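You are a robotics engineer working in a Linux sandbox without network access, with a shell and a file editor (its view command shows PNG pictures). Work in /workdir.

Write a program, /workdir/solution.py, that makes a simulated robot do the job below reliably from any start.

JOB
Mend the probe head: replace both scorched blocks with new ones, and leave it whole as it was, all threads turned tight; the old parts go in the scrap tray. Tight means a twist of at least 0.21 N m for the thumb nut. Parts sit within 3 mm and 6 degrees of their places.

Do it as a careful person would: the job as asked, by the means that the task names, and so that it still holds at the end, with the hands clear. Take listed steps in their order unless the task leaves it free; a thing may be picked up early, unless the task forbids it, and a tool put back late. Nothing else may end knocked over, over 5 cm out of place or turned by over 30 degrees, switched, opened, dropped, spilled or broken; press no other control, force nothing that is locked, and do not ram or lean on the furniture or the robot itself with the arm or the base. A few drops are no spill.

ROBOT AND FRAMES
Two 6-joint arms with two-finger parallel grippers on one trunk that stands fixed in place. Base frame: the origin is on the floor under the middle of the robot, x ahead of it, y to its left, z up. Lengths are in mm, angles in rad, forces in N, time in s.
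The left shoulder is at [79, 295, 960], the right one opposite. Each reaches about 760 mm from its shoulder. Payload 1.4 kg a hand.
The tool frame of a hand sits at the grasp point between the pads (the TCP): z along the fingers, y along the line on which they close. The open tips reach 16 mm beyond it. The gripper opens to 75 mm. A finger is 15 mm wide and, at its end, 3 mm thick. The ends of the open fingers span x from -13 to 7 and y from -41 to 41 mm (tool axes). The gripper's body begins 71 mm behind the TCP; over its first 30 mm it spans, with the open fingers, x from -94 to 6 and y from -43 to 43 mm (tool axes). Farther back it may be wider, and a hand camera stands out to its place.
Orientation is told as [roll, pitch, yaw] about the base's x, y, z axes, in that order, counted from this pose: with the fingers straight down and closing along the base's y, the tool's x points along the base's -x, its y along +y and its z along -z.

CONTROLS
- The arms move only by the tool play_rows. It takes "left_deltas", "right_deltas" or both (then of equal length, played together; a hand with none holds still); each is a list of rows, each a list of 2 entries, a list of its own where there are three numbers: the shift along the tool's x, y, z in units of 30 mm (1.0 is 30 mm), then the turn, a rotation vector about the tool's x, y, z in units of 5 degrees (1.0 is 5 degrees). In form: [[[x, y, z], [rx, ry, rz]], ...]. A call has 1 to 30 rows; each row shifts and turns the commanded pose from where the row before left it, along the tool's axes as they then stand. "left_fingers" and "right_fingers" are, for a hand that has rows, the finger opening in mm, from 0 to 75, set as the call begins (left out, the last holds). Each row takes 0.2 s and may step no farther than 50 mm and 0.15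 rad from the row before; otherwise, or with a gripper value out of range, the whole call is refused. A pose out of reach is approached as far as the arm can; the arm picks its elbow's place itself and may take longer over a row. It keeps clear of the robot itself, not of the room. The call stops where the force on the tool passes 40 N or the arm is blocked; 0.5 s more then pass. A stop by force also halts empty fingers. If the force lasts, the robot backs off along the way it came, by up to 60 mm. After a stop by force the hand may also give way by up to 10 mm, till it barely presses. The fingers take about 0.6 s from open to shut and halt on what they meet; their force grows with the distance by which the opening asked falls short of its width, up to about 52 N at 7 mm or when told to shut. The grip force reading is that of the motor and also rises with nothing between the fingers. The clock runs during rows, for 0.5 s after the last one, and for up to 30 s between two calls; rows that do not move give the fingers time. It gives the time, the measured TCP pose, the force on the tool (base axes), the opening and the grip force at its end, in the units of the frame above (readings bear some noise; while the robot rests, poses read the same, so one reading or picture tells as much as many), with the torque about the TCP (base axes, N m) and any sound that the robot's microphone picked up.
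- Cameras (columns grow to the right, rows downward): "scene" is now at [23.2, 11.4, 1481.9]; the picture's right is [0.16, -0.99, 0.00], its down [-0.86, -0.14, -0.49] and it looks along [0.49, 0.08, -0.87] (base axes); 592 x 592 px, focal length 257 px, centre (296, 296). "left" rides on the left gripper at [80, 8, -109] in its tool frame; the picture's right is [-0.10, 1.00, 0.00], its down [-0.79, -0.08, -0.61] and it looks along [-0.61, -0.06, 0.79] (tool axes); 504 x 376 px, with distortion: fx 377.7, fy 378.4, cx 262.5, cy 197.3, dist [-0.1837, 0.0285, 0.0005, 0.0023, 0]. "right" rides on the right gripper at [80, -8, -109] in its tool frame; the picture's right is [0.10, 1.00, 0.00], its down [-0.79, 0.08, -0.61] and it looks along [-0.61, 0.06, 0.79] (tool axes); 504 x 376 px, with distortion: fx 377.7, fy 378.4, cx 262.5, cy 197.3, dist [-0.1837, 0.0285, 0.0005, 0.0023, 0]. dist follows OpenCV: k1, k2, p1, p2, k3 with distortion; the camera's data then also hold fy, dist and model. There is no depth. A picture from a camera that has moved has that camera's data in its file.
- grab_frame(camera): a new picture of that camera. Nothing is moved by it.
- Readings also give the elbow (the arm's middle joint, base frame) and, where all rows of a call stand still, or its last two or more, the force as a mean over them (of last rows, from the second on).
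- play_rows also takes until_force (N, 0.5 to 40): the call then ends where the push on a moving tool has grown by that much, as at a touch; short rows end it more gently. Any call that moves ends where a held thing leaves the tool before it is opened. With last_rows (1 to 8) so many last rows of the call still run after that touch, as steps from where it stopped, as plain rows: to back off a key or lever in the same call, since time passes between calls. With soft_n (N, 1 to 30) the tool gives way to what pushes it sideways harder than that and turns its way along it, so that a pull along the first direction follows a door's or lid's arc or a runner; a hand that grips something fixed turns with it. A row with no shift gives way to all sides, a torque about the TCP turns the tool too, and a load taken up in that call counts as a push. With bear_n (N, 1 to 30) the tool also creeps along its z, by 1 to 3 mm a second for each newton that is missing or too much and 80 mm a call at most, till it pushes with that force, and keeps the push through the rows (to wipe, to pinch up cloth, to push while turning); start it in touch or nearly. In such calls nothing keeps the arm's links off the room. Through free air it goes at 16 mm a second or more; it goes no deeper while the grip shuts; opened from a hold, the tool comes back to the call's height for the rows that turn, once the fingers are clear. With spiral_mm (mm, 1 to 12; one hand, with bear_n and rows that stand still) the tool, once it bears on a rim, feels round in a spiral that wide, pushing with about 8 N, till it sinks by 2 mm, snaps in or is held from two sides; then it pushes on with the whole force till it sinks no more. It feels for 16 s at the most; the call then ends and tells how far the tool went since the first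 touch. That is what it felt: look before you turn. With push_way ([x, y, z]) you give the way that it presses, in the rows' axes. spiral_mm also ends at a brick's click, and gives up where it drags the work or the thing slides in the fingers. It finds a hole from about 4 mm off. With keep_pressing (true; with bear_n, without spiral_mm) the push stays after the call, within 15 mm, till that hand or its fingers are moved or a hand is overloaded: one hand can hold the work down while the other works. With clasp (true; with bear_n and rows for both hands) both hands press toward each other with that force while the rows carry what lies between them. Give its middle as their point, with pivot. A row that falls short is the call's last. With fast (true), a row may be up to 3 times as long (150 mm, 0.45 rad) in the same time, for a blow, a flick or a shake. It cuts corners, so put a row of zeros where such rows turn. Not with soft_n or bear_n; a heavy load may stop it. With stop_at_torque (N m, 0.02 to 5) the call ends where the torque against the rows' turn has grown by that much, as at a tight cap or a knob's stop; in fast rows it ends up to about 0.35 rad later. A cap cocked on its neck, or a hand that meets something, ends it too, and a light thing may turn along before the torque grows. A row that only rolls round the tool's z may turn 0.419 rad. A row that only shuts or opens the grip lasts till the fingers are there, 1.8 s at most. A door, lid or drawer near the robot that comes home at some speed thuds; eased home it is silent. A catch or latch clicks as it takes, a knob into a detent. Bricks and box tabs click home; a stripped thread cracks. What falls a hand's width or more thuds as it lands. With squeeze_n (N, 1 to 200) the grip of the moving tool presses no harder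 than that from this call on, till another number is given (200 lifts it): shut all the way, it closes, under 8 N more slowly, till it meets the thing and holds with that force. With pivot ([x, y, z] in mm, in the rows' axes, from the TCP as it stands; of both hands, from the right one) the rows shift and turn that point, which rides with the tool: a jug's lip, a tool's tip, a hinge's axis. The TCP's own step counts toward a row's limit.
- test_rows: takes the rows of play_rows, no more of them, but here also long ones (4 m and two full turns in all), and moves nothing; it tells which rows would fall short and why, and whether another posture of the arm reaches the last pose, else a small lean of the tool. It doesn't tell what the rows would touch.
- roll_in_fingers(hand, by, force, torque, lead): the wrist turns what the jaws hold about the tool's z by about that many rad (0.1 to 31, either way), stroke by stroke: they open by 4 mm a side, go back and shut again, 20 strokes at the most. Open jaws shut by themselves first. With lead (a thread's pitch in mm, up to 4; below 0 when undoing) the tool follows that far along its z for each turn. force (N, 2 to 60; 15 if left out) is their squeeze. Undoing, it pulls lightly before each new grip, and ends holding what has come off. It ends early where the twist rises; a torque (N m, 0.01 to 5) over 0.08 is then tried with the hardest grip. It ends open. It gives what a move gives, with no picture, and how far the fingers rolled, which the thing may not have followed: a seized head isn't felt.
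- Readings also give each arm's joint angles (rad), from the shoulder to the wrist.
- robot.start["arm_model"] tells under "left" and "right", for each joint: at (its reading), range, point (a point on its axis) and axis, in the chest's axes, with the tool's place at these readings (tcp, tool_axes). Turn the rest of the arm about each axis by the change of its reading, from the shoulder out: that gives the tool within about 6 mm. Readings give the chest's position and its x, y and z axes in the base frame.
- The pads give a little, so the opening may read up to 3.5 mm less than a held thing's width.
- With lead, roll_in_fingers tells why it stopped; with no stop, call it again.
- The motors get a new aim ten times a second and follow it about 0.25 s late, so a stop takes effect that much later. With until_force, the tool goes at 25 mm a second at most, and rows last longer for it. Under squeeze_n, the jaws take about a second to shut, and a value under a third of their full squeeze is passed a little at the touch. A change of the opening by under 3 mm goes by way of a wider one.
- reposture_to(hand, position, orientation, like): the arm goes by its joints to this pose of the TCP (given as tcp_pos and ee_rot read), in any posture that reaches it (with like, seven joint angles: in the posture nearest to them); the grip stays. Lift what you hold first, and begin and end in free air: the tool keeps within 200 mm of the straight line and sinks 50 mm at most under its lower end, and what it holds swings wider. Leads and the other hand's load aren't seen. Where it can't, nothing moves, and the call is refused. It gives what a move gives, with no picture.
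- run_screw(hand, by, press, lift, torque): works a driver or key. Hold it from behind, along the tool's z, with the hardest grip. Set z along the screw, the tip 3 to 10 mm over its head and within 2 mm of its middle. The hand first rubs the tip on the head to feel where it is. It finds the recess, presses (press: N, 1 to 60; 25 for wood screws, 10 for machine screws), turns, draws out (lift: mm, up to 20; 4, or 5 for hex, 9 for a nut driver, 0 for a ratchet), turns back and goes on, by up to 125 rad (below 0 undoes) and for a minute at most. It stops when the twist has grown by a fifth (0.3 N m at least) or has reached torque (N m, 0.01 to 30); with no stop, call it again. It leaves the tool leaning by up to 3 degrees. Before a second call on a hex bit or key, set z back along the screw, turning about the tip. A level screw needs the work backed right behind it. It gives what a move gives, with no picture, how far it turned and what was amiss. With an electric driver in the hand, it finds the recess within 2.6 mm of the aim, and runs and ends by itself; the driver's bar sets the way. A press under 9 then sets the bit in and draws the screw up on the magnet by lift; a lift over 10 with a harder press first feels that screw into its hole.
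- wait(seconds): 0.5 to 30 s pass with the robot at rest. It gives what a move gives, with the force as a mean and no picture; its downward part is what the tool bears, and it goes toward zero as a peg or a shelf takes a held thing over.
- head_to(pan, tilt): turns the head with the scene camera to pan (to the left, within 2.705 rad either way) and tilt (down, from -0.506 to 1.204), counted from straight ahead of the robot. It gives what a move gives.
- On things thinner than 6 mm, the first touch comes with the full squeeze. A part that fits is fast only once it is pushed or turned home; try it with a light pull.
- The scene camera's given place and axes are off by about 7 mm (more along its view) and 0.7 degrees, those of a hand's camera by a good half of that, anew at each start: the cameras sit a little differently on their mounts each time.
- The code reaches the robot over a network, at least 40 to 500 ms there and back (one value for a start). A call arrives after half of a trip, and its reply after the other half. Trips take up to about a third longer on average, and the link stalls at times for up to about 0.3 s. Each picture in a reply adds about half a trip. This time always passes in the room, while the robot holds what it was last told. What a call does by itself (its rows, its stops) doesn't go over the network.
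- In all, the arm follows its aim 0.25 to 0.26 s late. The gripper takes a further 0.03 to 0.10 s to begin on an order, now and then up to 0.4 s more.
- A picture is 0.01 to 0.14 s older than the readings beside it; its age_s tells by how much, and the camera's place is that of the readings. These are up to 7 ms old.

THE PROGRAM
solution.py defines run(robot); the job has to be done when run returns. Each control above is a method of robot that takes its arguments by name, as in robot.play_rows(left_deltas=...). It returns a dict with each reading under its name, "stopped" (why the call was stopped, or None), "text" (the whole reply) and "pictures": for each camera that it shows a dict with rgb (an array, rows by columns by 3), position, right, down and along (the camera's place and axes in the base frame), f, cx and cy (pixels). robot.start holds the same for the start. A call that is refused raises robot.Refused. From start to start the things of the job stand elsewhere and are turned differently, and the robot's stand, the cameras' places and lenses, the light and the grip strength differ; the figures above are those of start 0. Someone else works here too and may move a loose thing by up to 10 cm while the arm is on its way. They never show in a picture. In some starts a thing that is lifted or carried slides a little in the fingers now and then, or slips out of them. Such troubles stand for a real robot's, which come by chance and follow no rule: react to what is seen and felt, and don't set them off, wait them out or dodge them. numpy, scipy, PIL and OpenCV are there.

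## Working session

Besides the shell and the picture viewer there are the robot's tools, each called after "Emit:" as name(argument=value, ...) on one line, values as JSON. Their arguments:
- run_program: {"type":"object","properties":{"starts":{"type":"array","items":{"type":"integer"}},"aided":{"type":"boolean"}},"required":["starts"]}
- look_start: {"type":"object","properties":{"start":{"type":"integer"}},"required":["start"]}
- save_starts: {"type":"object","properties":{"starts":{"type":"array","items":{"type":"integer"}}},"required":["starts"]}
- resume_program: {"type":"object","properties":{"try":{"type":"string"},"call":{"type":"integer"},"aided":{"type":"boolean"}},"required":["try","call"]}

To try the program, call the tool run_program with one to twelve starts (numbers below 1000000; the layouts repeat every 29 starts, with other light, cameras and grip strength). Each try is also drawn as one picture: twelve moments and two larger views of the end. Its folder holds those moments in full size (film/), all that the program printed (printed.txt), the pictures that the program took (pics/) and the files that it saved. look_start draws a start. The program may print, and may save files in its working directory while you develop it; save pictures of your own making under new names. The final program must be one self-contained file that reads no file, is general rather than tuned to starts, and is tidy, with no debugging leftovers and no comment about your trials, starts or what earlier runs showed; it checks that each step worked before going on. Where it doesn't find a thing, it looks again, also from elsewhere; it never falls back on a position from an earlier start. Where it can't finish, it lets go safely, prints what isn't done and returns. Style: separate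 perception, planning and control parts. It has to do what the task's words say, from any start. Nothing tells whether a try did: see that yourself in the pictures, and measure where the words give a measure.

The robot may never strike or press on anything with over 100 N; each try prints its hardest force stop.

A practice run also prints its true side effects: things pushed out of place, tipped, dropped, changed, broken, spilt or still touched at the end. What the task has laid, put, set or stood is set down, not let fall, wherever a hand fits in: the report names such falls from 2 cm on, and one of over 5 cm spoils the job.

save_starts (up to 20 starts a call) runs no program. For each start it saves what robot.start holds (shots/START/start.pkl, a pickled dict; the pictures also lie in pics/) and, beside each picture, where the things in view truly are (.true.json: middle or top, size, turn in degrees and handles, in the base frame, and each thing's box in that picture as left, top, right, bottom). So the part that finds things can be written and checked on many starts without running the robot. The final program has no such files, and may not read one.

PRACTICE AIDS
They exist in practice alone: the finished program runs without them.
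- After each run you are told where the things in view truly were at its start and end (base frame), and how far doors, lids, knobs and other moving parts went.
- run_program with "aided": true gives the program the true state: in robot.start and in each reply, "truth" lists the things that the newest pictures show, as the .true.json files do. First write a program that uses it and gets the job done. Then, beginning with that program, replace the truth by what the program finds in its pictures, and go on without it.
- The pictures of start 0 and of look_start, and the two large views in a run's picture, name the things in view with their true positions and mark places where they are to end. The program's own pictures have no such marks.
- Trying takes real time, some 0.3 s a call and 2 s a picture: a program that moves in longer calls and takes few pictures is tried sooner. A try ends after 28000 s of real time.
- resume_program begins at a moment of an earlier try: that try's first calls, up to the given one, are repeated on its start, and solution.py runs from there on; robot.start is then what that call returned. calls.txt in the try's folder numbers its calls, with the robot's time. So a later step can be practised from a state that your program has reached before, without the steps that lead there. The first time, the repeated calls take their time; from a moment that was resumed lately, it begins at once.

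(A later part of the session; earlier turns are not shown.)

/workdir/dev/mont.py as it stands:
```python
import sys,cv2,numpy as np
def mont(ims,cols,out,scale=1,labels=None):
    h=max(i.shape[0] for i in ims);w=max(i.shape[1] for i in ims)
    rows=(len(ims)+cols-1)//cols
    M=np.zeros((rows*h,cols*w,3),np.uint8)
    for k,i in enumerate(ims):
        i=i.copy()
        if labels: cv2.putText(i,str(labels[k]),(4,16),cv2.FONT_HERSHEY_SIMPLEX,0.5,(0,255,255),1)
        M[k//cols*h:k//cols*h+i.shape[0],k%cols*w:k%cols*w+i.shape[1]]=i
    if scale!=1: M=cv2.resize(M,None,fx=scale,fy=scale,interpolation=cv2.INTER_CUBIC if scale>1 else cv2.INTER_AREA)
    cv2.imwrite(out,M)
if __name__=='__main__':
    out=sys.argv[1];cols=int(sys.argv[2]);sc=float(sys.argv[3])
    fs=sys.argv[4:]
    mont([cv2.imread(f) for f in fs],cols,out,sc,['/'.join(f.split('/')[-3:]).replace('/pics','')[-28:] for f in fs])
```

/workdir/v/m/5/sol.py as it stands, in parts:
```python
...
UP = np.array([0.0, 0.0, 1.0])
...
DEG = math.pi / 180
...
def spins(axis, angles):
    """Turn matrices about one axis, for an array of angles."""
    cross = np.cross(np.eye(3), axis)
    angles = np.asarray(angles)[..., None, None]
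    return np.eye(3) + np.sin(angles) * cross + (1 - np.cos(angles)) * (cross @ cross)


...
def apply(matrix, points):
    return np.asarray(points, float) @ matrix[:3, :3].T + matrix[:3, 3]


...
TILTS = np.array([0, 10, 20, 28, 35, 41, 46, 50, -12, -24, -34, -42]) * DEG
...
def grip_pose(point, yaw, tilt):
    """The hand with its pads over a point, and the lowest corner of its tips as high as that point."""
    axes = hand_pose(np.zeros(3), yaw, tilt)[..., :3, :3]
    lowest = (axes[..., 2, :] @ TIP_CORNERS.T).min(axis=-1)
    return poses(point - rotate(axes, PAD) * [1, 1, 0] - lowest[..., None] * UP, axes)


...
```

View /workdir/v/a.png

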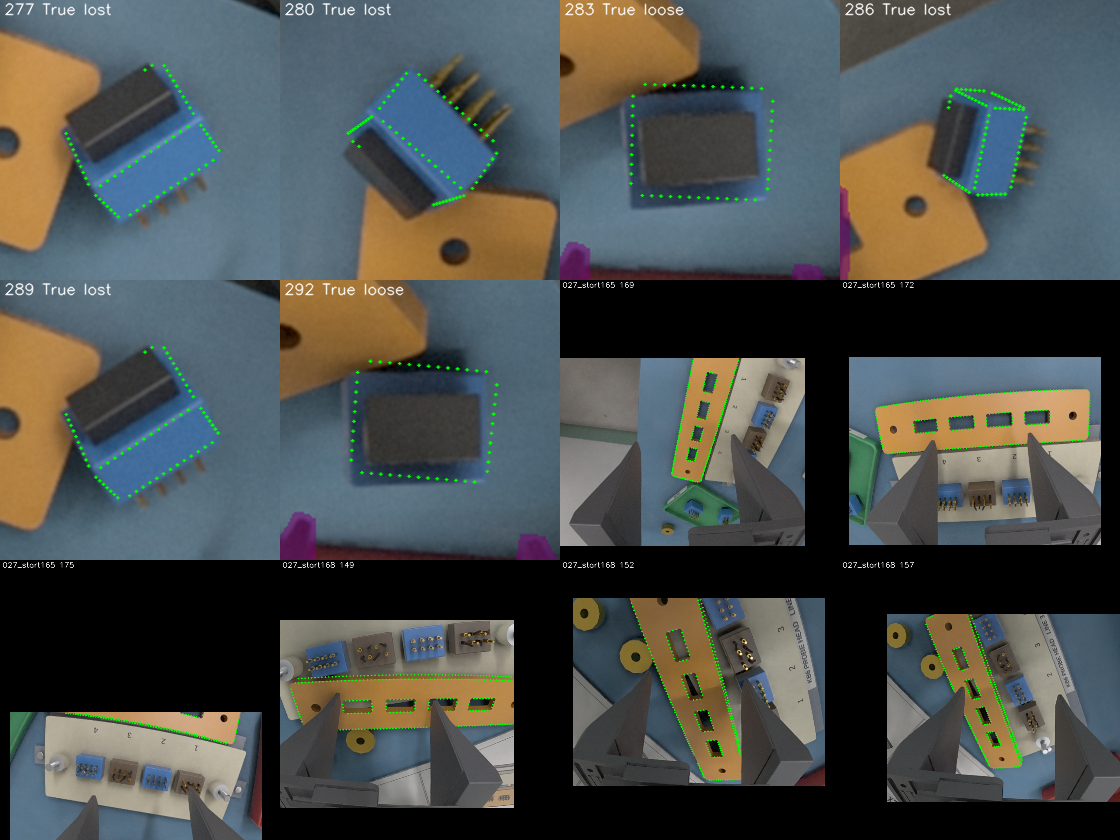

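```bash
cd /workdir && cat src/h_arm.py && cat src/k_nuts.py
```

```text
# =============================================================================
# Control, part 1: moving one arm and keeping track of where its hand truly is
# =============================================================================

ROW_SHIFT, ROW_TURN, ROWS_PER_CALL = 30.0, 5 * DEG, 30


class Trouble(Exception):
    """A step did not work out."""


class NoWay(Trouble):
    """No free way to a pose was found, and nothing has moved."""


class Link:
    """The robot, with its newest readings."""

    def __init__(self, robot):
        self.robot, self.readings = robot, robot.start
        self.balances = {camera: Picture(data).balance for camera, data in robot.start["pictures"].items()}

    def call(self, name, **arguments):
        try:
            reply = getattr(self.robot, name)(**arguments)
        except self.robot.Refused as refusal:
            raise Trouble(f"{name} was refused: {refusal}") from refusal
        if "left_tcp_pos" in reply:
            self.readings = reply
        return reply

    def picture(self, camera):
        """A picture, taken once the arms have stopped swaying."""
        self.call("wait", seconds=0.6)
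        picture = Picture(self.call("grab_frame", camera=camera)["pictures"][camera], self.balances[camera])
        self.balances[camera] = picture.balance
        return picture


class Arm:
    """One arm. Poses are true ones in the base frame, unless they are called read or commanded.

    Its load has a pose in the tool's frame as it was gripped, the grasp, and one as it was last seen, the hold.
    """

    def __init__(self, link, side):
        self.link, self.side = link, side
        start = link.robot.start
        chest = pose(start["chest position"], Rotation.from_matrix(np.transpose(start["chest axes"])).as_matrix())
        self.model = ArmModel(side, Linkage(start["arm_model"][side], chest))
        self.command = self.read()
        self.tool_in_camera = inverse(Picture(start["pictures"][side]).given_pose) @ self.read()
        self.parked, self.calibrated = False, False
        self.load, self.grasp, self.hold, self.width = None, None, None, 0.0

    def reading(self, name):
        return np.array(self.link.readings[f"{self.side}_{name}"], float)

    def opening(self):
        return float(self.reading("gripper_width"))

    def push(self):
        """How hard the hand presses down."""
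        return float(self.reading("ft_force")[2])

    def read(self):
        axes = Rotation.from_euler("xyz", self.reading("ee_rot")).as_matrix() @ FINGERS_DOWN
        return pose(self.reading("tcp_pos"), axes)

    def joints(self):
        return self.model.linkage.solve(self.read())[0]

    def where(self):
        return corrected(self.read(), self.model.error(self.joints(), self.read()))

    def camera(self):
        return self.where() @ inverse(self.tool_in_camera)

    def picture(self):
        """A picture with the fingers masked. Until the arm is calibrated, they show where the camera sits."""
        picture = self.link.picture(self.side)
        if not self.calibrated:
            fit = find_tool(picture, self.side, self.opening(), self.tool_in_camera)
            self.tool_in_camera = fit.place if fit.support > 0.5 else self.tool_in_camera
        hide_fingers(picture, self.side, self.opening(), self.tool_in_camera)
        return picture

    def locate(self, picture, shape, place, hint=None):
        """The hand's true pose from a picture of a shape whose place is known, and how sure that is; or None."""
        axes, guess = self.camera()[:3, :3].T, inverse(self.camera()) @ place
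        best = None
        for widening in (1.5, 4.0):
            root = self.model.doubt(self.joints()) * widening
            shifts, turns = axes @ root[:3], axes @ root[3:]
            twists = np.vstack([shifts + np.cross(self.tool_in_camera[:3, 3], turns.T).T, turns])
            fits = [fit_shape(picture, shape, guess, twists)]
            if fits[0].support < 0.62 or np.abs(turns).max() > DEG:
                fits.append(fit_shape(picture, shape, guess, twists, search_shape(picture, shape, guess, twists)))
            if hint is not None:
                fits.append(fit_shape(picture, shape, guess, twists, inverse(self.camera()) @ hint))
            fit = max(fits, key=lambda each: each.support)
            if fit.support > (0.45 if best is None else best[0] + 0.05) and fit.count > 25:
                scale = np.linalg.inv(root)
                best = (fit.support, place @ inverse(fit.place) @ self.tool_in_camera,
                        scale.T @ (fit.information - np.eye(6)) @ scale)
            if fit.support > 0.55 or fit.count < 10 or not self.calibrated:
                break
        return best and best[1:]

    def learn(self, tool, information):
        self.model.learn(self.joints(), self.read(), difference(tool, self.read()), information)

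    def learn_height(self, change):
        self.learn(shifted(self.where(), UP * change), np.diag([0, 0, 0.5, 0, 0, 0]))

    def height(self):
        return self.where()[2, 3]

    def lag(self):
        """How far the command is ahead of the hand: a shift and a turn."""
        return difference(self.command, self.read())

    def anchor(self):
        """In free air the command lies about the reading: draws the reckoned command toward that, fully if far off."""
        creep, limits = np.r_[[0.4] * 3, [0.08 * DEG] * 3], np.r_[[5.0] * 3, [1.4 * DEG] * 3]
        lag = self.lag() * (np.abs(self.lag()) < 1.7 * limits)
        self.command = corrected(self.read(), np.clip(lag - np.clip(0.25 * lag, -creep, creep), -limits, limits))

    def play(self, commands, fingers=None, **options):
        """Runs the commanded pose through the given ones. Gives the reason if that ended early, else None."""
        self.parked = False
        for first in range(0, len(commands), ROWS_PER_CALL):
            rows, reached = [], self.command
            for command in commands[first:first + ROWS_PER_CALL]:
                step = inverse(reached) @ command
                rows.append([(step[:3, 3] / ROW_SHIFT).tolist(), (turn_vector(step) / ROW_TURN).tolist()])
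                reached = command
            arguments = {f"{self.side}_deltas": rows, **options}
            if fingers is not None:
                arguments[f"{self.side}_fingers"] = float(min(fingers, FULL_OPENING))
            reply = self.link.call("play_rows", **arguments)
            self.command = reached
            if "robot's body" in reply["text"]:
                self.model.mount_margin += 6
            if reply["stopped"] or "out of reach" in reply["text"]:
                self.command = self.read()
                return reply["stopped"] or "the pose is out of reach"
        return None

    def glide(self, commands, step=36.0, angle=0.14, pause=0, **options):
        """Runs smoothly through commanded poses, after some rows of rest for the fingers."""
        way = np.concatenate([self.command[None], straight(self.command, commands[0], 10), commands[1:]])
        return self.play([self.command] * pause + list(paced(self.model.linkage, way, step, angle)), **options)

    def follow(self, way, **options):
        return self.glide(self.model.aim(np.array(way))[0], **options)

    def move(self, target, step=24.0, **options):
        return self.follow([target], step=step, **options)

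    def nudge(self, change, step=16.0, **options):
        """Moves the commanded pose by a shift and a turn, whatever the hand is doing."""
        return self.glide(corrected(self.command, np.r_[change, 0, 0, 0][:6])[None], step, **options)

    def settle(self, target, across, height, angle, tries=2):
        """Leads the command on until the hand, which trails it, is this near the target. Only for free air."""
        for _ in range(tries):
            miss = difference(target, self.where())
            off = np.repeat([np.linalg.norm(miss[:2]) > across, abs(miss[2]) > height, np.linalg.norm(miss[3:]) > angle],
                            [2, 1, 3])
            if not off.any() or self.nudge(0.7 * miss * off) or np.abs(self.lag()[:3]).max() > 9:
                break

    def set_fingers(self, opening):
        return self.play([self.command], fingers=opening)

    def holds(self):
        return self.load is not None and self.opening() > 0.55 * self.width

    def load_place(self):
        return self.where() @ self.hold

    def load_up(self, part, width):
        """Notes that the fingers have shut on a part: it is in their middle, and square unless they stand wider."""
        hold = inverse(self.where()) @ part.place
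        hold[1, 3] -= apply(hold, part.form.middle)[1]
        self.load, self.width = part, max(width, self.opening())
        self.grasp = self.hold = squared(hold) if self.opening() < width + 2.5 else hold
        part.state, part.secure = "held", False

    def unload(self, state, place=None):
        """Notes that the hand is rid of its load, and gives that part."""
        part, self.load = self.load, None
        part.state, part.place = state, self.load_place() if place is None else place
        return part
# =============================================================================
# Control, part 4: the thumb nuts
# =============================================================================

STROKE_GRIP, LEAD, NUT_PLAY = 20.0, PITCH / (2 * math.pi), 2.6
SEATING_TORQUE, WANTED_TORQUE, LEAST_TORQUE = 0.15, 0.38, 0.29


class Fitter(Handler):
    """Turns the thumb nuts, stroke by stroke about their studs."""

    def ready_strokes(self, nut):
        strokes = plan_strokes(self.models, self.scene, nut)
        if strokes is None:
            raise Trouble(f"no hand can turn the {nut.name}")
        arm = self.arms[strokes.side]
        self.calibrate(arm)
        return arm, plan_strokes([arm.model], self.scene, nut) or strokes

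    def swing(self, arm, strokes, bottom, start, end, fingers, offset=np.eye(4), **options):
        """Sets the fingers, then turns the hand about a nut from one yaw to another. Shut, they follow the thread."""
        turns = np.linspace(0, end - start, 2 + int(abs(end - start) / (3 * DEG)))[1:]
        rises = turns * LEAD * (fingers != STROKE_OPENING)
        way = strokes.tool(bottom + np.outer(rises, UP), start + turns) @ offset
        return arm.follow(way, angle=0.36, pause=1, fingers=fingers, fast=True, **options)

    def stroke(self, arm, strokes, nut, start, end, **options):
        """Grips the nut and turns it. Tells whether the torque ended that."""
        stop = self.swing(arm, strokes, nut.place[:3, 3], start, end, STROKE_GRIP, **options)
        if arm.opening() < 24:
            raise Trouble(f"the fingers have lost the {nut.name}")
        self.check(arm, stop if stop and "torque" not in stop else None)
        self.set_rise(nut, nut.place[2, 3] - nut.seat[2, 3] + LEAD * (strokes.yaw(arm.where()) - start))
        return bool(stop)

    def swing_back(self, arm, strokes, nut, end):
        self.check(arm, self.swing(arm, strokes, nut.place[:3, 3], strokes.yaw(arm.where()), end, STROKE_OPENING))
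        arm.anchor()

    @staticmethod
    def set_rise(nut, rise):
        nut.place = shifted(nut.seat, UP * np.clip(rise, 0, THREAD_TOP + 0.5 - NUT_SEAT))

    def see_nut(self, arm, nut):
        """Looks how far above its seat the nut is. Its reckoned height stands unless that is clearly another."""
        reckoned = nut.place[2, 3] - nut.seat[2, 3]
        rise = nut_rise(self.look(arm, nut), nut.seat, reckoned)
        if rise is not None and abs(rise - reckoned) > 1.6:
            self.set_rise(nut, rise)
        return rise

    def straddle(self, arm, strokes, nut, yaws):
        """Looks at the nut from each of the yaws, and goes down round it at the last."""
        seen = False
        for yaw in yaws:
            self.travel(arm, standoff(strokes.tool(nut.place[:3, 3], yaw), 24), STROKE_OPENING)
            seen |= self.see_nut(arm, nut) is not None
        if not seen:
            nut.state = "lost"
            raise Trouble(f"the {nut.name} is not on its stud")
        tool = strokes.tool(nut.place[:3, 3], yaws[-1])
        self.check(arm, arm.move(shifted(tool, UP * 14), 16))
        arm.settle(shifted(tool, UP * 14), 2.0, 4.0, 1.5 * DEG)
        self.check(arm, arm.nudge(UP * (tool[2, 3] - arm.height()), 9, until_force=14))

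    def comes_up(self, arm):
        """Pulls lightly at the gripped nut. If it holds, the pull is taken back."""
        start, command = arm.height(), arm.command
        for pull, least in ((5.5 - min(0.0, arm.lag()[2] + 1), 1.3), (6.5, 5.5)):
            stop = arm.nudge(UP * pull, 8, until_force=20)
            self.check(arm, None if "force" in (stop or "") else stop)
            if stop or arm.height() - start < least:
                arm.glide(command[None], 8)
                return False
        return True

    def unscrew(self, nut):
        """Turns a nut off its stud and stands it on the bench."""
        arm, strokes = self.ready_strokes(nut)
        low, high = strokes.low, strokes.high
        self.straddle(arm, strokes, nut, (high, (low + high) / 2, low))
        nut.secure = False
        for count in range(1, math.ceil(13 * 2 * math.pi / (high - low))):
            self.stroke(arm, strokes, nut, low, high)
            if nut.place[2, 3] > self.scene.head[2, 3] + THREAD_TOP - 1.3 * PITCH:
                hold = inverse(arm.where()) @ nut.place
                if self.comes_up(arm):
                    nut.place = arm.where() @ hold
                    arm.load_up(nut, nut.form.size[0])
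                    self.check(arm, arm.set_fingers(0))
                    return self.set_aside(arm)
            self.swing_back(arm, strokes, nut, low)
            if count % 4 == 0:
                self.see_nut(arm, nut)
        raise Trouble(f"the {nut.name} does not come off")

    def screw_on(self, nut):
        """Puts a nut on its stud unless it is there already, runs it down and turns it tight."""
        arm, strokes = self.ready_strokes(nut)
        if nut.state == "fitted":
            self.straddle(arm, strokes, nut, (strokes.low, strokes.high))
        else:
            self.put_on(arm, strokes, nut)
        self.run_down(arm, strokes, nut)
        self.tighten(arm, strokes, nut)

    def put_on(self, arm, strokes, nut):
        """Sets the nut on its stud and turns it by a stroke, until a light pull shows that the thread has caught."""
        top = THREAD_TOP - NUT_SEAT
        start, seats = nut.seat[:3, 3] + UP * top, planar(nut.seat[:3, 3], np.arange(0, 360, 15) * DEG)
        self.fetch(nut, lambda: (seats, np.zeros(len(seats))), [arm.model], [strokes.tilt])
        for _ in range(5):
            first = strokes.tool(start, strokes.high)
            seat = upright(start, yaw_of(first @ arm.hold))
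            self.align(arm, seat)
            if not self.feel_in(arm, seat):
                self.lift_off(arm, seat)
                continue
            pressed = np.r_[start[:2], arm.load_place()[2, 3] - 2.5]
            offset = inverse(first) @ seat @ inverse(arm.hold)
            self.check(arm, self.swing(arm, strokes, pressed, strokes.high, strokes.low, None, offset))
            if not self.comes_up(arm):
                arm.unload("fitted")
                self.set_rise(nut, top - LEAD * (strokes.high - strokes.low))
                return self.swing_back(arm, strokes, nut, strokes.high)
        raise Trouble(f"the {nut.name} does not catch its thread")

    def run_down(self, arm, strokes, nut):
        """Turns the nut until it meets the plate. One that runs hard before that is taken off again."""
        stops = 0
        for count in range(1, math.ceil(13 * 2 * math.pi / (strokes.high - strokes.low))):
            stopped = self.stroke(arm, strokes, nut, strokes.high, strokes.low, stop_at_torque=SEATING_TORQUE)
            stops = stops + 1 if stopped else 0
            self.swing_back(arm, strokes, nut, strokes.high)
            if stopped or count % 4 == 1:
                rise = self.see_nut(arm, nut)
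                if stopped and (nut.place[2, 3] - nut.seat[2, 3] if rise is None else rise) < NUT_PLAY:
                    return self.set_rise(nut, 0)
            if stops == 4:
                self.unscrew(nut)
                break
        raise Trouble(f"the {nut.name} does not come down on the plate")

    def tighten(self, arm, strokes, nut):
        """Turns on in small steps until the twist, beyond what the open hand reads, is well over the one asked."""
        stud, twist = nut.seat[:3, 3], 0.0
        for attempt in range(6):
            yaw = strokes.high - (10 + 7 * attempt) * DEG
            self.swing_back(arm, strokes, nut, strokes.high)
            self.swing_back(arm, strokes, nut, yaw)
            idle = arm.reading("torque")[2]
            arm.set_fingers(0)
            for step in np.arange(1, 13) * 3 * DEG:
                self.check(arm, arm.move(strokes.tool(stud, yaw - step)))
                twist = max(twist, arm.reading("torque")[2] - idle)
                if twist > WANTED_TORQUE:
                    break
            arm.set_fingers(STROKE_OPENING)
            if twist > (LEAST_TORQUE if attempt else WANTED_TORQUE):
                break
        self.check(arm, arm.nudge(UP * 26, 12))
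        rise = self.see_nut(arm, nut)
        nut.secure = twist > LEAST_TORQUE and rise is not None and rise < NUT_PLAY
        if not nut.secure:
            raise Trouble(f"the {nut.name} is not down and tight")
```

```bash
cd /workdir && grep -h "slipped" runs/02[2348]_*/printed.txt | sed -E 's/.*: the //' | sed -E 's/(left|right) //; s/[0-9]//' | sort | uniq -c; echo; grep -c "injected drop: guard" runs/027*/printed.txt | tr '\n' ' '; echo; for s in 169 172 171 175; do echo == $s; cut -c1-150 runs/027_start$s/printed.txt | grep -v slipped | head -14; done; cat dev/tail.py
```

```text
      1 spare block  slipped out of the fingers.
      6 thumb nut slipped out of the fingers.

runs/027_start165/printed.txt:1 runs/027_start166/printed.txt:0 runs/027_start167/printed.txt:1 runs/027_start168/printed.txt:1 runs/027_start169/printed.txt:0 runs/027_start170/printed.txt:0 runs/027_start171/printed.txt:1 runs/027_start172/printed.txt:0 runs/027_start173/printed.txt:0 runs/027_start174/printed.txt:0 runs/027_start175/printed.txt:0 runs/027_start178/printed.txt:0 
== 169
Could not scrap the block from socket 3: the block from socket 3 is no longer where it was.
(injected drop: spare block 1)
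(injected drop: spare block 1)
(injected drop: spare block 1)
Could not stand the spare block 1 on the bench: the spare block 1 is no longer where it was.
(injected drop: spare block 1)
The probe head is mended.
== 172
(injected drop: left thumb nut)
(injected drop: block from socket 1)
Could not scrap the block from socket 3: the block from socket 3 is no longer where it was.
(injected drop: spare block 2)
The probe head is mended.
== 171
(injected drop: guard plate)
(injected drop: block from socket 3)
(injected drop: right thumb nut)
Could not find the right thumb nut: the right thumb nut is not to be found.
Could not find the right thumb nut: the right thumb nut is not to be found.
Could not find the right thumb nut: the right thumb nut is not to be found.
Could not find the right thumb nut: the right thumb nut is not to be found.
Could not find the right thumb nut: the right thumb nut is not to be found.
Not done: the right thumb nut tight.
== 175
(injected drop: block from socket 1)
(injected drop: block from socket 3)
(injected drop: spare block 2)
(injected drop: spare block 2)
The probe head is mended.


# ---- dev tracing (not part of the final program) ----
import pickle,traceback,time
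np.set_printoptions(suppress=True,precision=2,linewidth=220)
class Rec:
    def __init__(s,r,offset=0): s.r=r;s.start=r.start;s.Refused=r.Refused;s.log=[('start',{},r.start)];s.offset=offset;s.notes={}
    def n(s): return s.offset+len(s.log)-1
    def __getattr__(s,n):
        def f(**k):
            o=getattr(s.r,n)(**k);s.log.append((n,k,o if n=='grab_frame' else {**o,'pictures':{}}));return o
        return f
    def save(s): pickle.dump(s.log,open('log.pkl','wb'));pickle.dump(s.notes,open('notes.pkl','wb'));TR.flush()
TR=open('trace.txt','w')
def tr(*a): print(*a,file=TR)
def caller():
    skip=('<lambda>','<genexpr>','play','glide','follow','look','work','attempt','run','caller','<module>','go','_play','_look')
    names=[f.name for f in traceback.extract_stack()[::-1] if f.filename==caller.__code__.co_filename and f.name not in skip]
    return '<'.join(names[:4])
_play=Arm.play
def play(a,commands,fingers=None,**k):
    r=_play(a,commands,fingers,**k);o=a.link.readings;lag=a.lag();W=a.where()
    J=a.link.robot.job;H=inverse(J.scene.head) if J.scene else np.eye(4)
    ld='' if not a.load else 'load %s'%(H@W@a.hold)[:3,3].round(1)
    tr(f'[{a.link.robot.n()}] t={o["clock"]:.0f} {a.side[0]} {caller()} n={len(commands)}',f'f={fingers:.0f}' if fingers is not None else '','tcp',(H@W)[:3,3].round(1),'lag',lag[:3].round(1),(lag[3:]/DEG).round(1),'F',np.round(o[a.side+'_ft_force']),'Tz',round(o[a.side+'_torque'][2],2),'w',a.opening(),ld,(r or '')[:40])
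    return r
Arm.play=play
_look=Looker.look
def look(J,arm,without=None):
    before=arm.where();v=_look(J,arm,without);R=J.link.robot;d=difference(v.tool,before)
    tr(f'[{R.n()}] LOOK {arm.side[0]} {caller()} fixed={v.fixed}',d[:3].round(1),(d[3:]/DEG).round(2),'tilt',round(math.acos(min(1,-v.tool[2,2]))/DEG))
    R.notes[R.n()]=dict(side=arm.side,camera=v.camera,tool=v.tool,fixed=v.fixed,tic=arm.tool_in_camera,opening=arm.opening(),load=arm.load and arm.load.kind,hold=arm.hold,grasp=arm.grasp,head=J.scene.head,parts=[(p.name,p.kind,p.state,p.place.copy(),p.secure,p.seat) for p in J.scene.parts],trays=dict(J.scene.trays),leaflet=J.scene.leaflet,i=len(R.log)-1,caller=caller(),without=without and without.name)
    return v
Looker.look=look
_held=fit_held
def fit_held(view,form,hold):
    h,slid=_held(view,form,hold);d=None if h is None else difference(h,hold)
    tr('      hold',d if d is None else (d[:3].round(1),(d[3:]/DEG).round(1)),'SLID'*int(slid));return h,slid
_srise=seat_rise
def seat_rise(view,form,seat,others):
    r=_srise(view,form,seat,others);tr('      seat rise',r and round(r,1));return r
_sight=Looker.sighting
def sighting(J,part,view):
    r=_sight(J,part,view);tr('      sighting',part.name,r if r is None else ((inverse(J.scene.head)@r)[:3,3].round(1),round(lean_of(r)/DEG)));return r
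Looker.sighting=sighting
_tray=Looker.see_tray
def see_tray(J,colour,view):
    b=J.scene.trays.get(colour);r=_tray(J,colour,view)
    if r: d=difference(J.scene.trays[colour],np.eye(4) if b is None else b);tr('      tray',colour,d[:2].round(1),round(d[5]/DEG,1))
    return r
Looker.see_tray=see_tray
_rise=nut_rise
def nut_rise(view,seat,expected):
    r=_rise(view,seat,expected);tr('      rise',r and round(r,1),'reckoned',round(expected,1));return r
_see=Looker.see_part
def see_part(J,arm,part,view):
    before=part.place;z=arm.height();r=_see(J,arm,part,view);d=difference(part.place,before)
    tr('      see',part.name,r,d[:3].round(1),round(d[5]/DEG,1),'dz',round(arm.height()-z,1));return r
Looker.see_part=see_part
def keep(J,name):
    R=J.link.robot;J.link.robot=None;rd=J.link.readings;J.link.readings={k:v for k,v in rd.items() if k not in('pictures',)}
    pickle.dump((J,R.n()),open(f'ck_{R.n()}.pkl','wb'));J.link.robot=R;J.link.readings=rd
    tr('STEP',name,'from call',R.n(),'t',rd['clock']);TR.flush()
_attempt=Job.attempt
def attempt(J,name,action):
    keep(J,name)
    def traced():
        try: action()
        except Trouble as t: tr('TROUBLE',t);raise
    return _attempt(J,name,traced)
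Job.attempt=attempt
import sys as _sys,types as _types
_m=_types.ModuleType('devsol');_sys.modules['devsol']=_m
for _k,_v in list(globals().items()):
    if isinstance(_v,type) and _v.__module__==Job.__module__ and _v is not Job: _v.__module__='devsol';setattr(_m,_k,_v)
Job.__module__='devsol';_m.Job=Job
def begin(robot,ck=None):
    if ck is None:
        R=Rec(robot);J=Job(R)
    else:
        J,n=pickle.load(open(ck,'rb'));R=Rec(robot,n);J.link.robot=R
        for p in J.scene.parts if J.scene else (): p.place=np.array(p.place);p.failed_grips=getattr(p,'failed_grips',[])
    R.job=J
    return R,J
def run(robot):
    R,J=begin(robot,CK)
    try: J.work()
    finally: R.save()
```

```bash
cd /workdir && for s in 169 172; do grep -n "TROUBLE the block from socket 3 is no longer" runs/027_start$s/trace.txt | head -1; n=$(grep -n "TROUBLE the block from socket 3 is no longer" runs/027_start$s/trace.txt | head -1 | cut -d: -f1); dev/tc 027_start$s $((n-12)) $((n+14)); done
```

```text
212:TROUBLE the block from socket 3 is no longer where it was
[198] l sink<put_down tcp [-215.9 71.6 34.6] lag [0 -1.1 -1.8] F [3 0 1] w 23.0 load [-211 71.7 6.5] 
[199] l sink<put_down tcp [-216.4 72 32.8] lag [-0.4 -1.6 -2.1] F [0 1 0] w 23.0 load [-211.5 72.1 4.8] 
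[200] l sink<put_down tcp [-215.9 71.8 32] lag [-0.2 -1.1 -3.3] F [-3 1 3] w 23.0 load [-211 71.9 4] 
[201] l sink<put_down tcp [-216.3 71.9 31.6] lag [-0.3 -1.5 -4.9] F [-3 1 4] w 23.0 load [-211.4 72 3.6] 
[202] l sink<put_down tcp [-215.8 71.8 31.1] lag [-0.2 -0.9 -5.7] F [-4 1 6] w 23.0 load [-210.8 71.9 3.1] 
[203] l sink<put_down tcp [-215.8 71.8 30.6] lag [-0.2 -0.9 -6.5] F [-4 2 9] w 23.0 load [-210.8 71.9 2.6] 
[204] l let_go<put_down tcp [-215.7 72 31.3] lag [-0.4 -0.9 -4.9] F [-2 1 6] w 23.0 
[205] l set_fingers<let_go f=32 tcp [-215.5 71.7 28.7] lag [-0.1 -0.6 -2.3] F [2 0 0] w 32.0 
[206] l let_go<put_down tcp [-215.3 72.3 55.8] lag [-0.7 -0.7 0.6] F [-3 0 0] w 32.0 
[208] LOOK l make_sure_of<scrap fixed=True [0.1 -1.4 0] [-0.07 -0.09 0.21] tilt 29
 tray red [-1.3 -3.3] 0.0
 see block from socket 3 False [-1.3 -3.3 0] 0.0 dz 0.0
TROUBLE the block from socket 3 is no longer where it was
[209] l come_clear tcp [-213.7 70.4 79.6] lag [0.7 -0.3 1.3] F [0 0 -1] w 32.0 
STEP find the block from socket 3 from call 209 t 415.8
[210] l travel<views_of f=75 tcp [-195.3 56.5 141.1] lag [1.4 -0.9 1.2] F [4 -3 0] w 74.7 
[212] LOOK l views_of<views_round<search fixed=True [-0.1 -1.1 -0.2] [0.13 -0.07 -0.15] tilt 24
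 tray red [1 5.1] 0.3
 seat rise None
 seat rise None
 sighting block from socket 3 ([-210.9, 72.5, 4], 0)
[213] l travel<views_of f=75 tcp [-203.9 71.4 82.9] lag [-2.3 0.8 -4.1] F [-2 1 0] w 74.7 
[215] LOOK l views_of<search fixed=True [-1.5 -2.5 0] [-0.27 -0.08 -0.15] tilt 12
 tray red [-0.6 -0.4] 0.1
 seat rise None
 seat rise None
 sighting block from socket 3 ([-208.5, 71.3, 4], 0)
243:TROUBLE the block from socket 3 is no longer where it was
 hold ([0.2, -0.2, -0.7], [-0.1, 1.7, -0.1]) 
 tray red [2.1 0.7] -0.6
[220] l move<put_down tcp [-287.1 -20.4 40.4] lag [0 0.4 -0.4] F [-1 0 0] w 22.9 load [-284.1 -21.7 11.4] 
[221] l sink<put_down tcp [-287 -20.5 35.9] lag [0.1 0.6 -0.3] F [0 0 1] w 22.9 load [-284 -21.8 6.9] 
[222] l sink<put_down tcp [-286.8 -20.5 33.7] lag [0 0.7 -0.1] F [1 0 1] w 22.9 load [-283.9 -21.8 4.7] 
[223] l sink<put_down tcp [-287 -20.6 32.8] lag [0.2 0.6 -1.2] F [-2 0 14] w 22.9 load [-284.1 -21.8 3.8] 
[224] l let_go<put_down tcp [-286.7 -20.5 34.1] lag [-0.1 0.8 0.5] F [2 0 0] w 22.9 
[225] l set_fingers<let_go f=32 tcp [-286.9 -20.7 33.9] lag [0.2 0.8 0.7] F [1 0 -1] w 31.9 
[226] l let_go<put_down tcp [-286.8 -20.8 62.8] lag [-0.1 0.7 1.8] F [0 0 -2] w 31.9 
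[228] LOOK l make_sure_of<scrap fixed=True [1.1 -0.4 -0.7] [0.06 -0.01 0.11] tilt 12
 tray red [0.9 -1.5] 0.3
 see block from socket 3 False [0.8 -1.5 0] 0.3 dz 0.0
TROUBLE the block from socket 3 is no longer where it was
[229] l come_clear tcp [-285.6 -20.5 86.9] lag [-0.5 0.8 0.3] F [1 1 -1] w 31.9 
STEP find the block from socket 3 from call 229 t 474.1
[230] l travel<views_of f=75 tcp [-291.2 -29 142.8] lag [0.3 1.4 0.3] F [-2 1 0] w 75.0 
[232] LOOK l views_of<views_round<search fixed=True [0.2 -1.5 0.5] [-0.18 0.04 -0.17] tilt 12
 tray red [-3.8 1.2] 0.1
 seat rise None
 seat rise None
 sighting block from socket 3 ([-281.2, -12.3, 15.8], 90)
[233] l travel<views_of f=75 tcp [-279.6 -29 76.7] lag [1 0.3 -0.5] F [0 0 1] w 75.0 
[235] LOOK l views_of<search fixed=False [-0.1 0 0] [0 0 0] tilt 12
 tray red [1 -1.3] -0.1
 sighting block from socket 3 ([-294.3, -19.2, 18.8], 90)
[236] l travel<views_of f=75 tcp [-290.1 -19.4 76] lag [0 -1.1 0.2] F [0 0 1] w 75.0 
[238] LOOK l views_of<search fixed=False [-0.1 0 0] [0 0 0] tilt 12
```

```bash
cd /workdir/dev && cat > a_tmp.py <<'E'
from dl import *
out=np.array([[5.5,0,-20],[5.5,0,17.5],[-4,0,17.5],[-8.5,0,14.8],[-43.6,0,-26]])
dense=np.concatenate([np.linspace(a,b,200) for a,b in zip(out,out[1:])])
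for t in TILTS:
    T=grip_pose(np.zeros(3),0.0,t);p=apply(T,dense)
    print(round(t/DEG),[(p[p[:,2]<d,0].min().round(1),p[p[:,2]<d,0].max().round(1)) for d in (5,6.7)])
print(spins(UP,np.array([0.]))[:,:,0])
E
python a_tmp.py | sed 's/np.float64//g'; cat ed.py; sed -n 1,60p mc.py
```

```text
0 [((-6.5), (9.4)), ((-6.5), (10.9))]
10 [((-6.0), (8.0)), ((-6.4), (9.0))]
20 [((-5.5), (6.6)), ((-6.1), (8.0))]
28 [((-5.1), (6.2)), ((-6.0), (7.3))]
35 [((-4.8), (5.8)), ((-6.0), (7.0))]
41 [((-4.6), (5.4)), ((-6.1), (7.0))]
46 [((-4.6), (5.3)), ((-6.4), (7.0))]
50 [((-4.7), (5.4)), ((-6.8), (6.8))]
-12 [((-7.8), (10.7)), ((-7.8), (12.9))]
-24 [((-8.8), (14.2)), ((-8.8), (17.8))]
-34 [((-8.4), (22.1)), ((-9.3), (28.1))]
-42 [((-6.9), (41.6)), ((-8.8), (55.0))]
[[1. 0. 0.]]
def sub(path, pairs):
    s=open(path).read()
    for a,b in pairs:
        assert s.count(a)==1,(path,a,s.count(a))
        s=s.replace(a,b)
    open(path,'w').write(s)
def between(path, start, end, new):
    """replace from the text start up to (not including) the text end (None: end of file)"""
    s=open(path).read();assert s.count(start)==1,(start,s.count(start));i=s.index(start);j=len(s) if end is None else s.index(end,i)
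    open(path,'w').write(s[:i]+new+s[j:])
"""planner Monte Carlo: can a dropped part be recovered?  mc.py kind n seed"""
from dl import *
import re,copy
def cks(run):
    return [(m[1],int(m[2])) for m in (re.match(r'STEP (.*) from call (\d+)',l) for l in open(run+'/trace.txt')) if m]
def scene_at(run,word,nth=0):
    n=[n for s,n in cks(run) if s.startswith(word)][nth]
    return load_ck(f'{run}/ck_{n}.pkl')
def settle(form,place):
    lean=lean_of(place);rest=min(map(lean_of,form.rests),key=lambda o:abs(o-lean))
    axes=spins(unit(np.cross(UP,place[:3,2])),rest-lean)@place[:3,:3]
    return shifted(form.resting(axes),[*apply(place,form.middle)[:2],apply(place,form.corners)[:,2].min()])
def dense(form):
    c=form.corners;return np.vstack([c,(c+form.middle)/2,form.middle[None]])
def drop(S,part,xy,rest,rng):
    axes=upright([0,0,0],rng.uniform(0,6.28))@rest;solids=S.obstacles(part).solids;pts=dense(part.form)
    d=unit(np.r_[rng.normal(size=2),0])
    for s in range(0,50):
        p=np.r_[xy,0]+d*s;place=shifted(axes,p+UP*(BENCH_Z+S.floor_at(p)))
        if clearance(solids,apply(place,pts)+UP*0.3,0)>0.05:
            if S.floor_at(p)==0 and not S.bench.room(p[None])[0]>0 and np.linalg.norm(p[:2]-S.head[:2,3])>190 and not any(np.linalg.norm(p[:2]-t[:2,3])<110 for t in S.trays.values()): return None,0
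            return place,s
    return None,0
def recover(J,part):
    S,M=J.scene,J.models;hops=[]
    for _ in range(5):
        if part.kind=='old':
            if S.tray_at(part.place[:3,3])=='red': return hops
            targets=lambda:scrap_spots(M,S,part);models,tilts=M,TILTS
        elif not part.stands_free():
            g=next(filter(None,(best_hop(M,S,part,aside_spots(M,S,part,w+1)) for w in range(len(ways_to_lie(part))))),None)
            if g is None: return hops+['FAIL aside']
            part.place=settle(part.form,g.target);hops.append(f'aside{lean_of(g.target)/DEG:.0f}/{math.degrees(math.asin(g.tool[2,0])):.0f}');continue
        elif part.kind=='nut':
            st=plan_strokes(M,S,part);models=[m for m in M if m.side==st.side];tilts=[st.tilt]
            seats=planar(part.seat[:3,3],np.arange(0,360,15)*DEG);targets=lambda:(seats,np.zeros(len(seats)))
        else:
            seats=np.array([s@upright([0,0,0],y) for s in S.empty_sockets() for y in(0,math.pi)]);targets=lambda:(seats,np.zeros(len(seats)));models,tilts=M,FITTING_TILTS
        if best_hop(models,S,part,targets(),straight_only=True,tilts=tilts): return hops
        g=best_hop(M,S,part,relay_spots(models,S,part,targets(),tilts))
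        if g is None and not part.stands_free():
            g=next(filter(None,(best_hop(M,S,part,aside_spots(M,S,part,w+1)) for w in range(len(ways_to_lie(part))))),None)
            if g is not None: part.place=settle(part.form,g.target);hops.append('aside');continue
        if g is None: return hops+['FAIL relay']
        part.place=g.target;hops.append('relay')
    return hops+['FAIL loop']
def case(kind,seed):
    rng=np.random.default_rng(seed)
    runs=[r for r in sorted(glob.glob('/workdir/runs/02[34]_start*')) if 'mended' in open(r+'/printed.txt').read()]
    run=runs[rng.integers(len(runs))];k=rng.integers(2)
    if kind=='nut':
        later=scene_at(run,'take').scene;J=scene_at(run,'put' if rng.random()<0 else 'screw',0) if rng.random()<.5 else scene_at(run,'take')
        part=J.scene.those('nut')[k];a,b=part.seat[:2,3],later.those('nut')[k].place[:2,3]
        rest=part.form.rests[rng.choice([0,1,2,3],p=[.35,.1,.15,.4])]
    elif kind=='old':
        J=scene_at(run,'scrap',k);part=J.scene.those('old','fitted')[0];a,b=part.place[:2,3],J.scene.trays['red'][:2,3]
        rest=part.form.rests[rng.integers(5)]
    else:
        J=scene_at(run,'fit',k);part=J.scene.those('new','loose')[0];a,b=part.place[:2,3],J.scene.empty_sockets()[0][:2,3]
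        rest=part.form.rests[rng.integers(5)]
```

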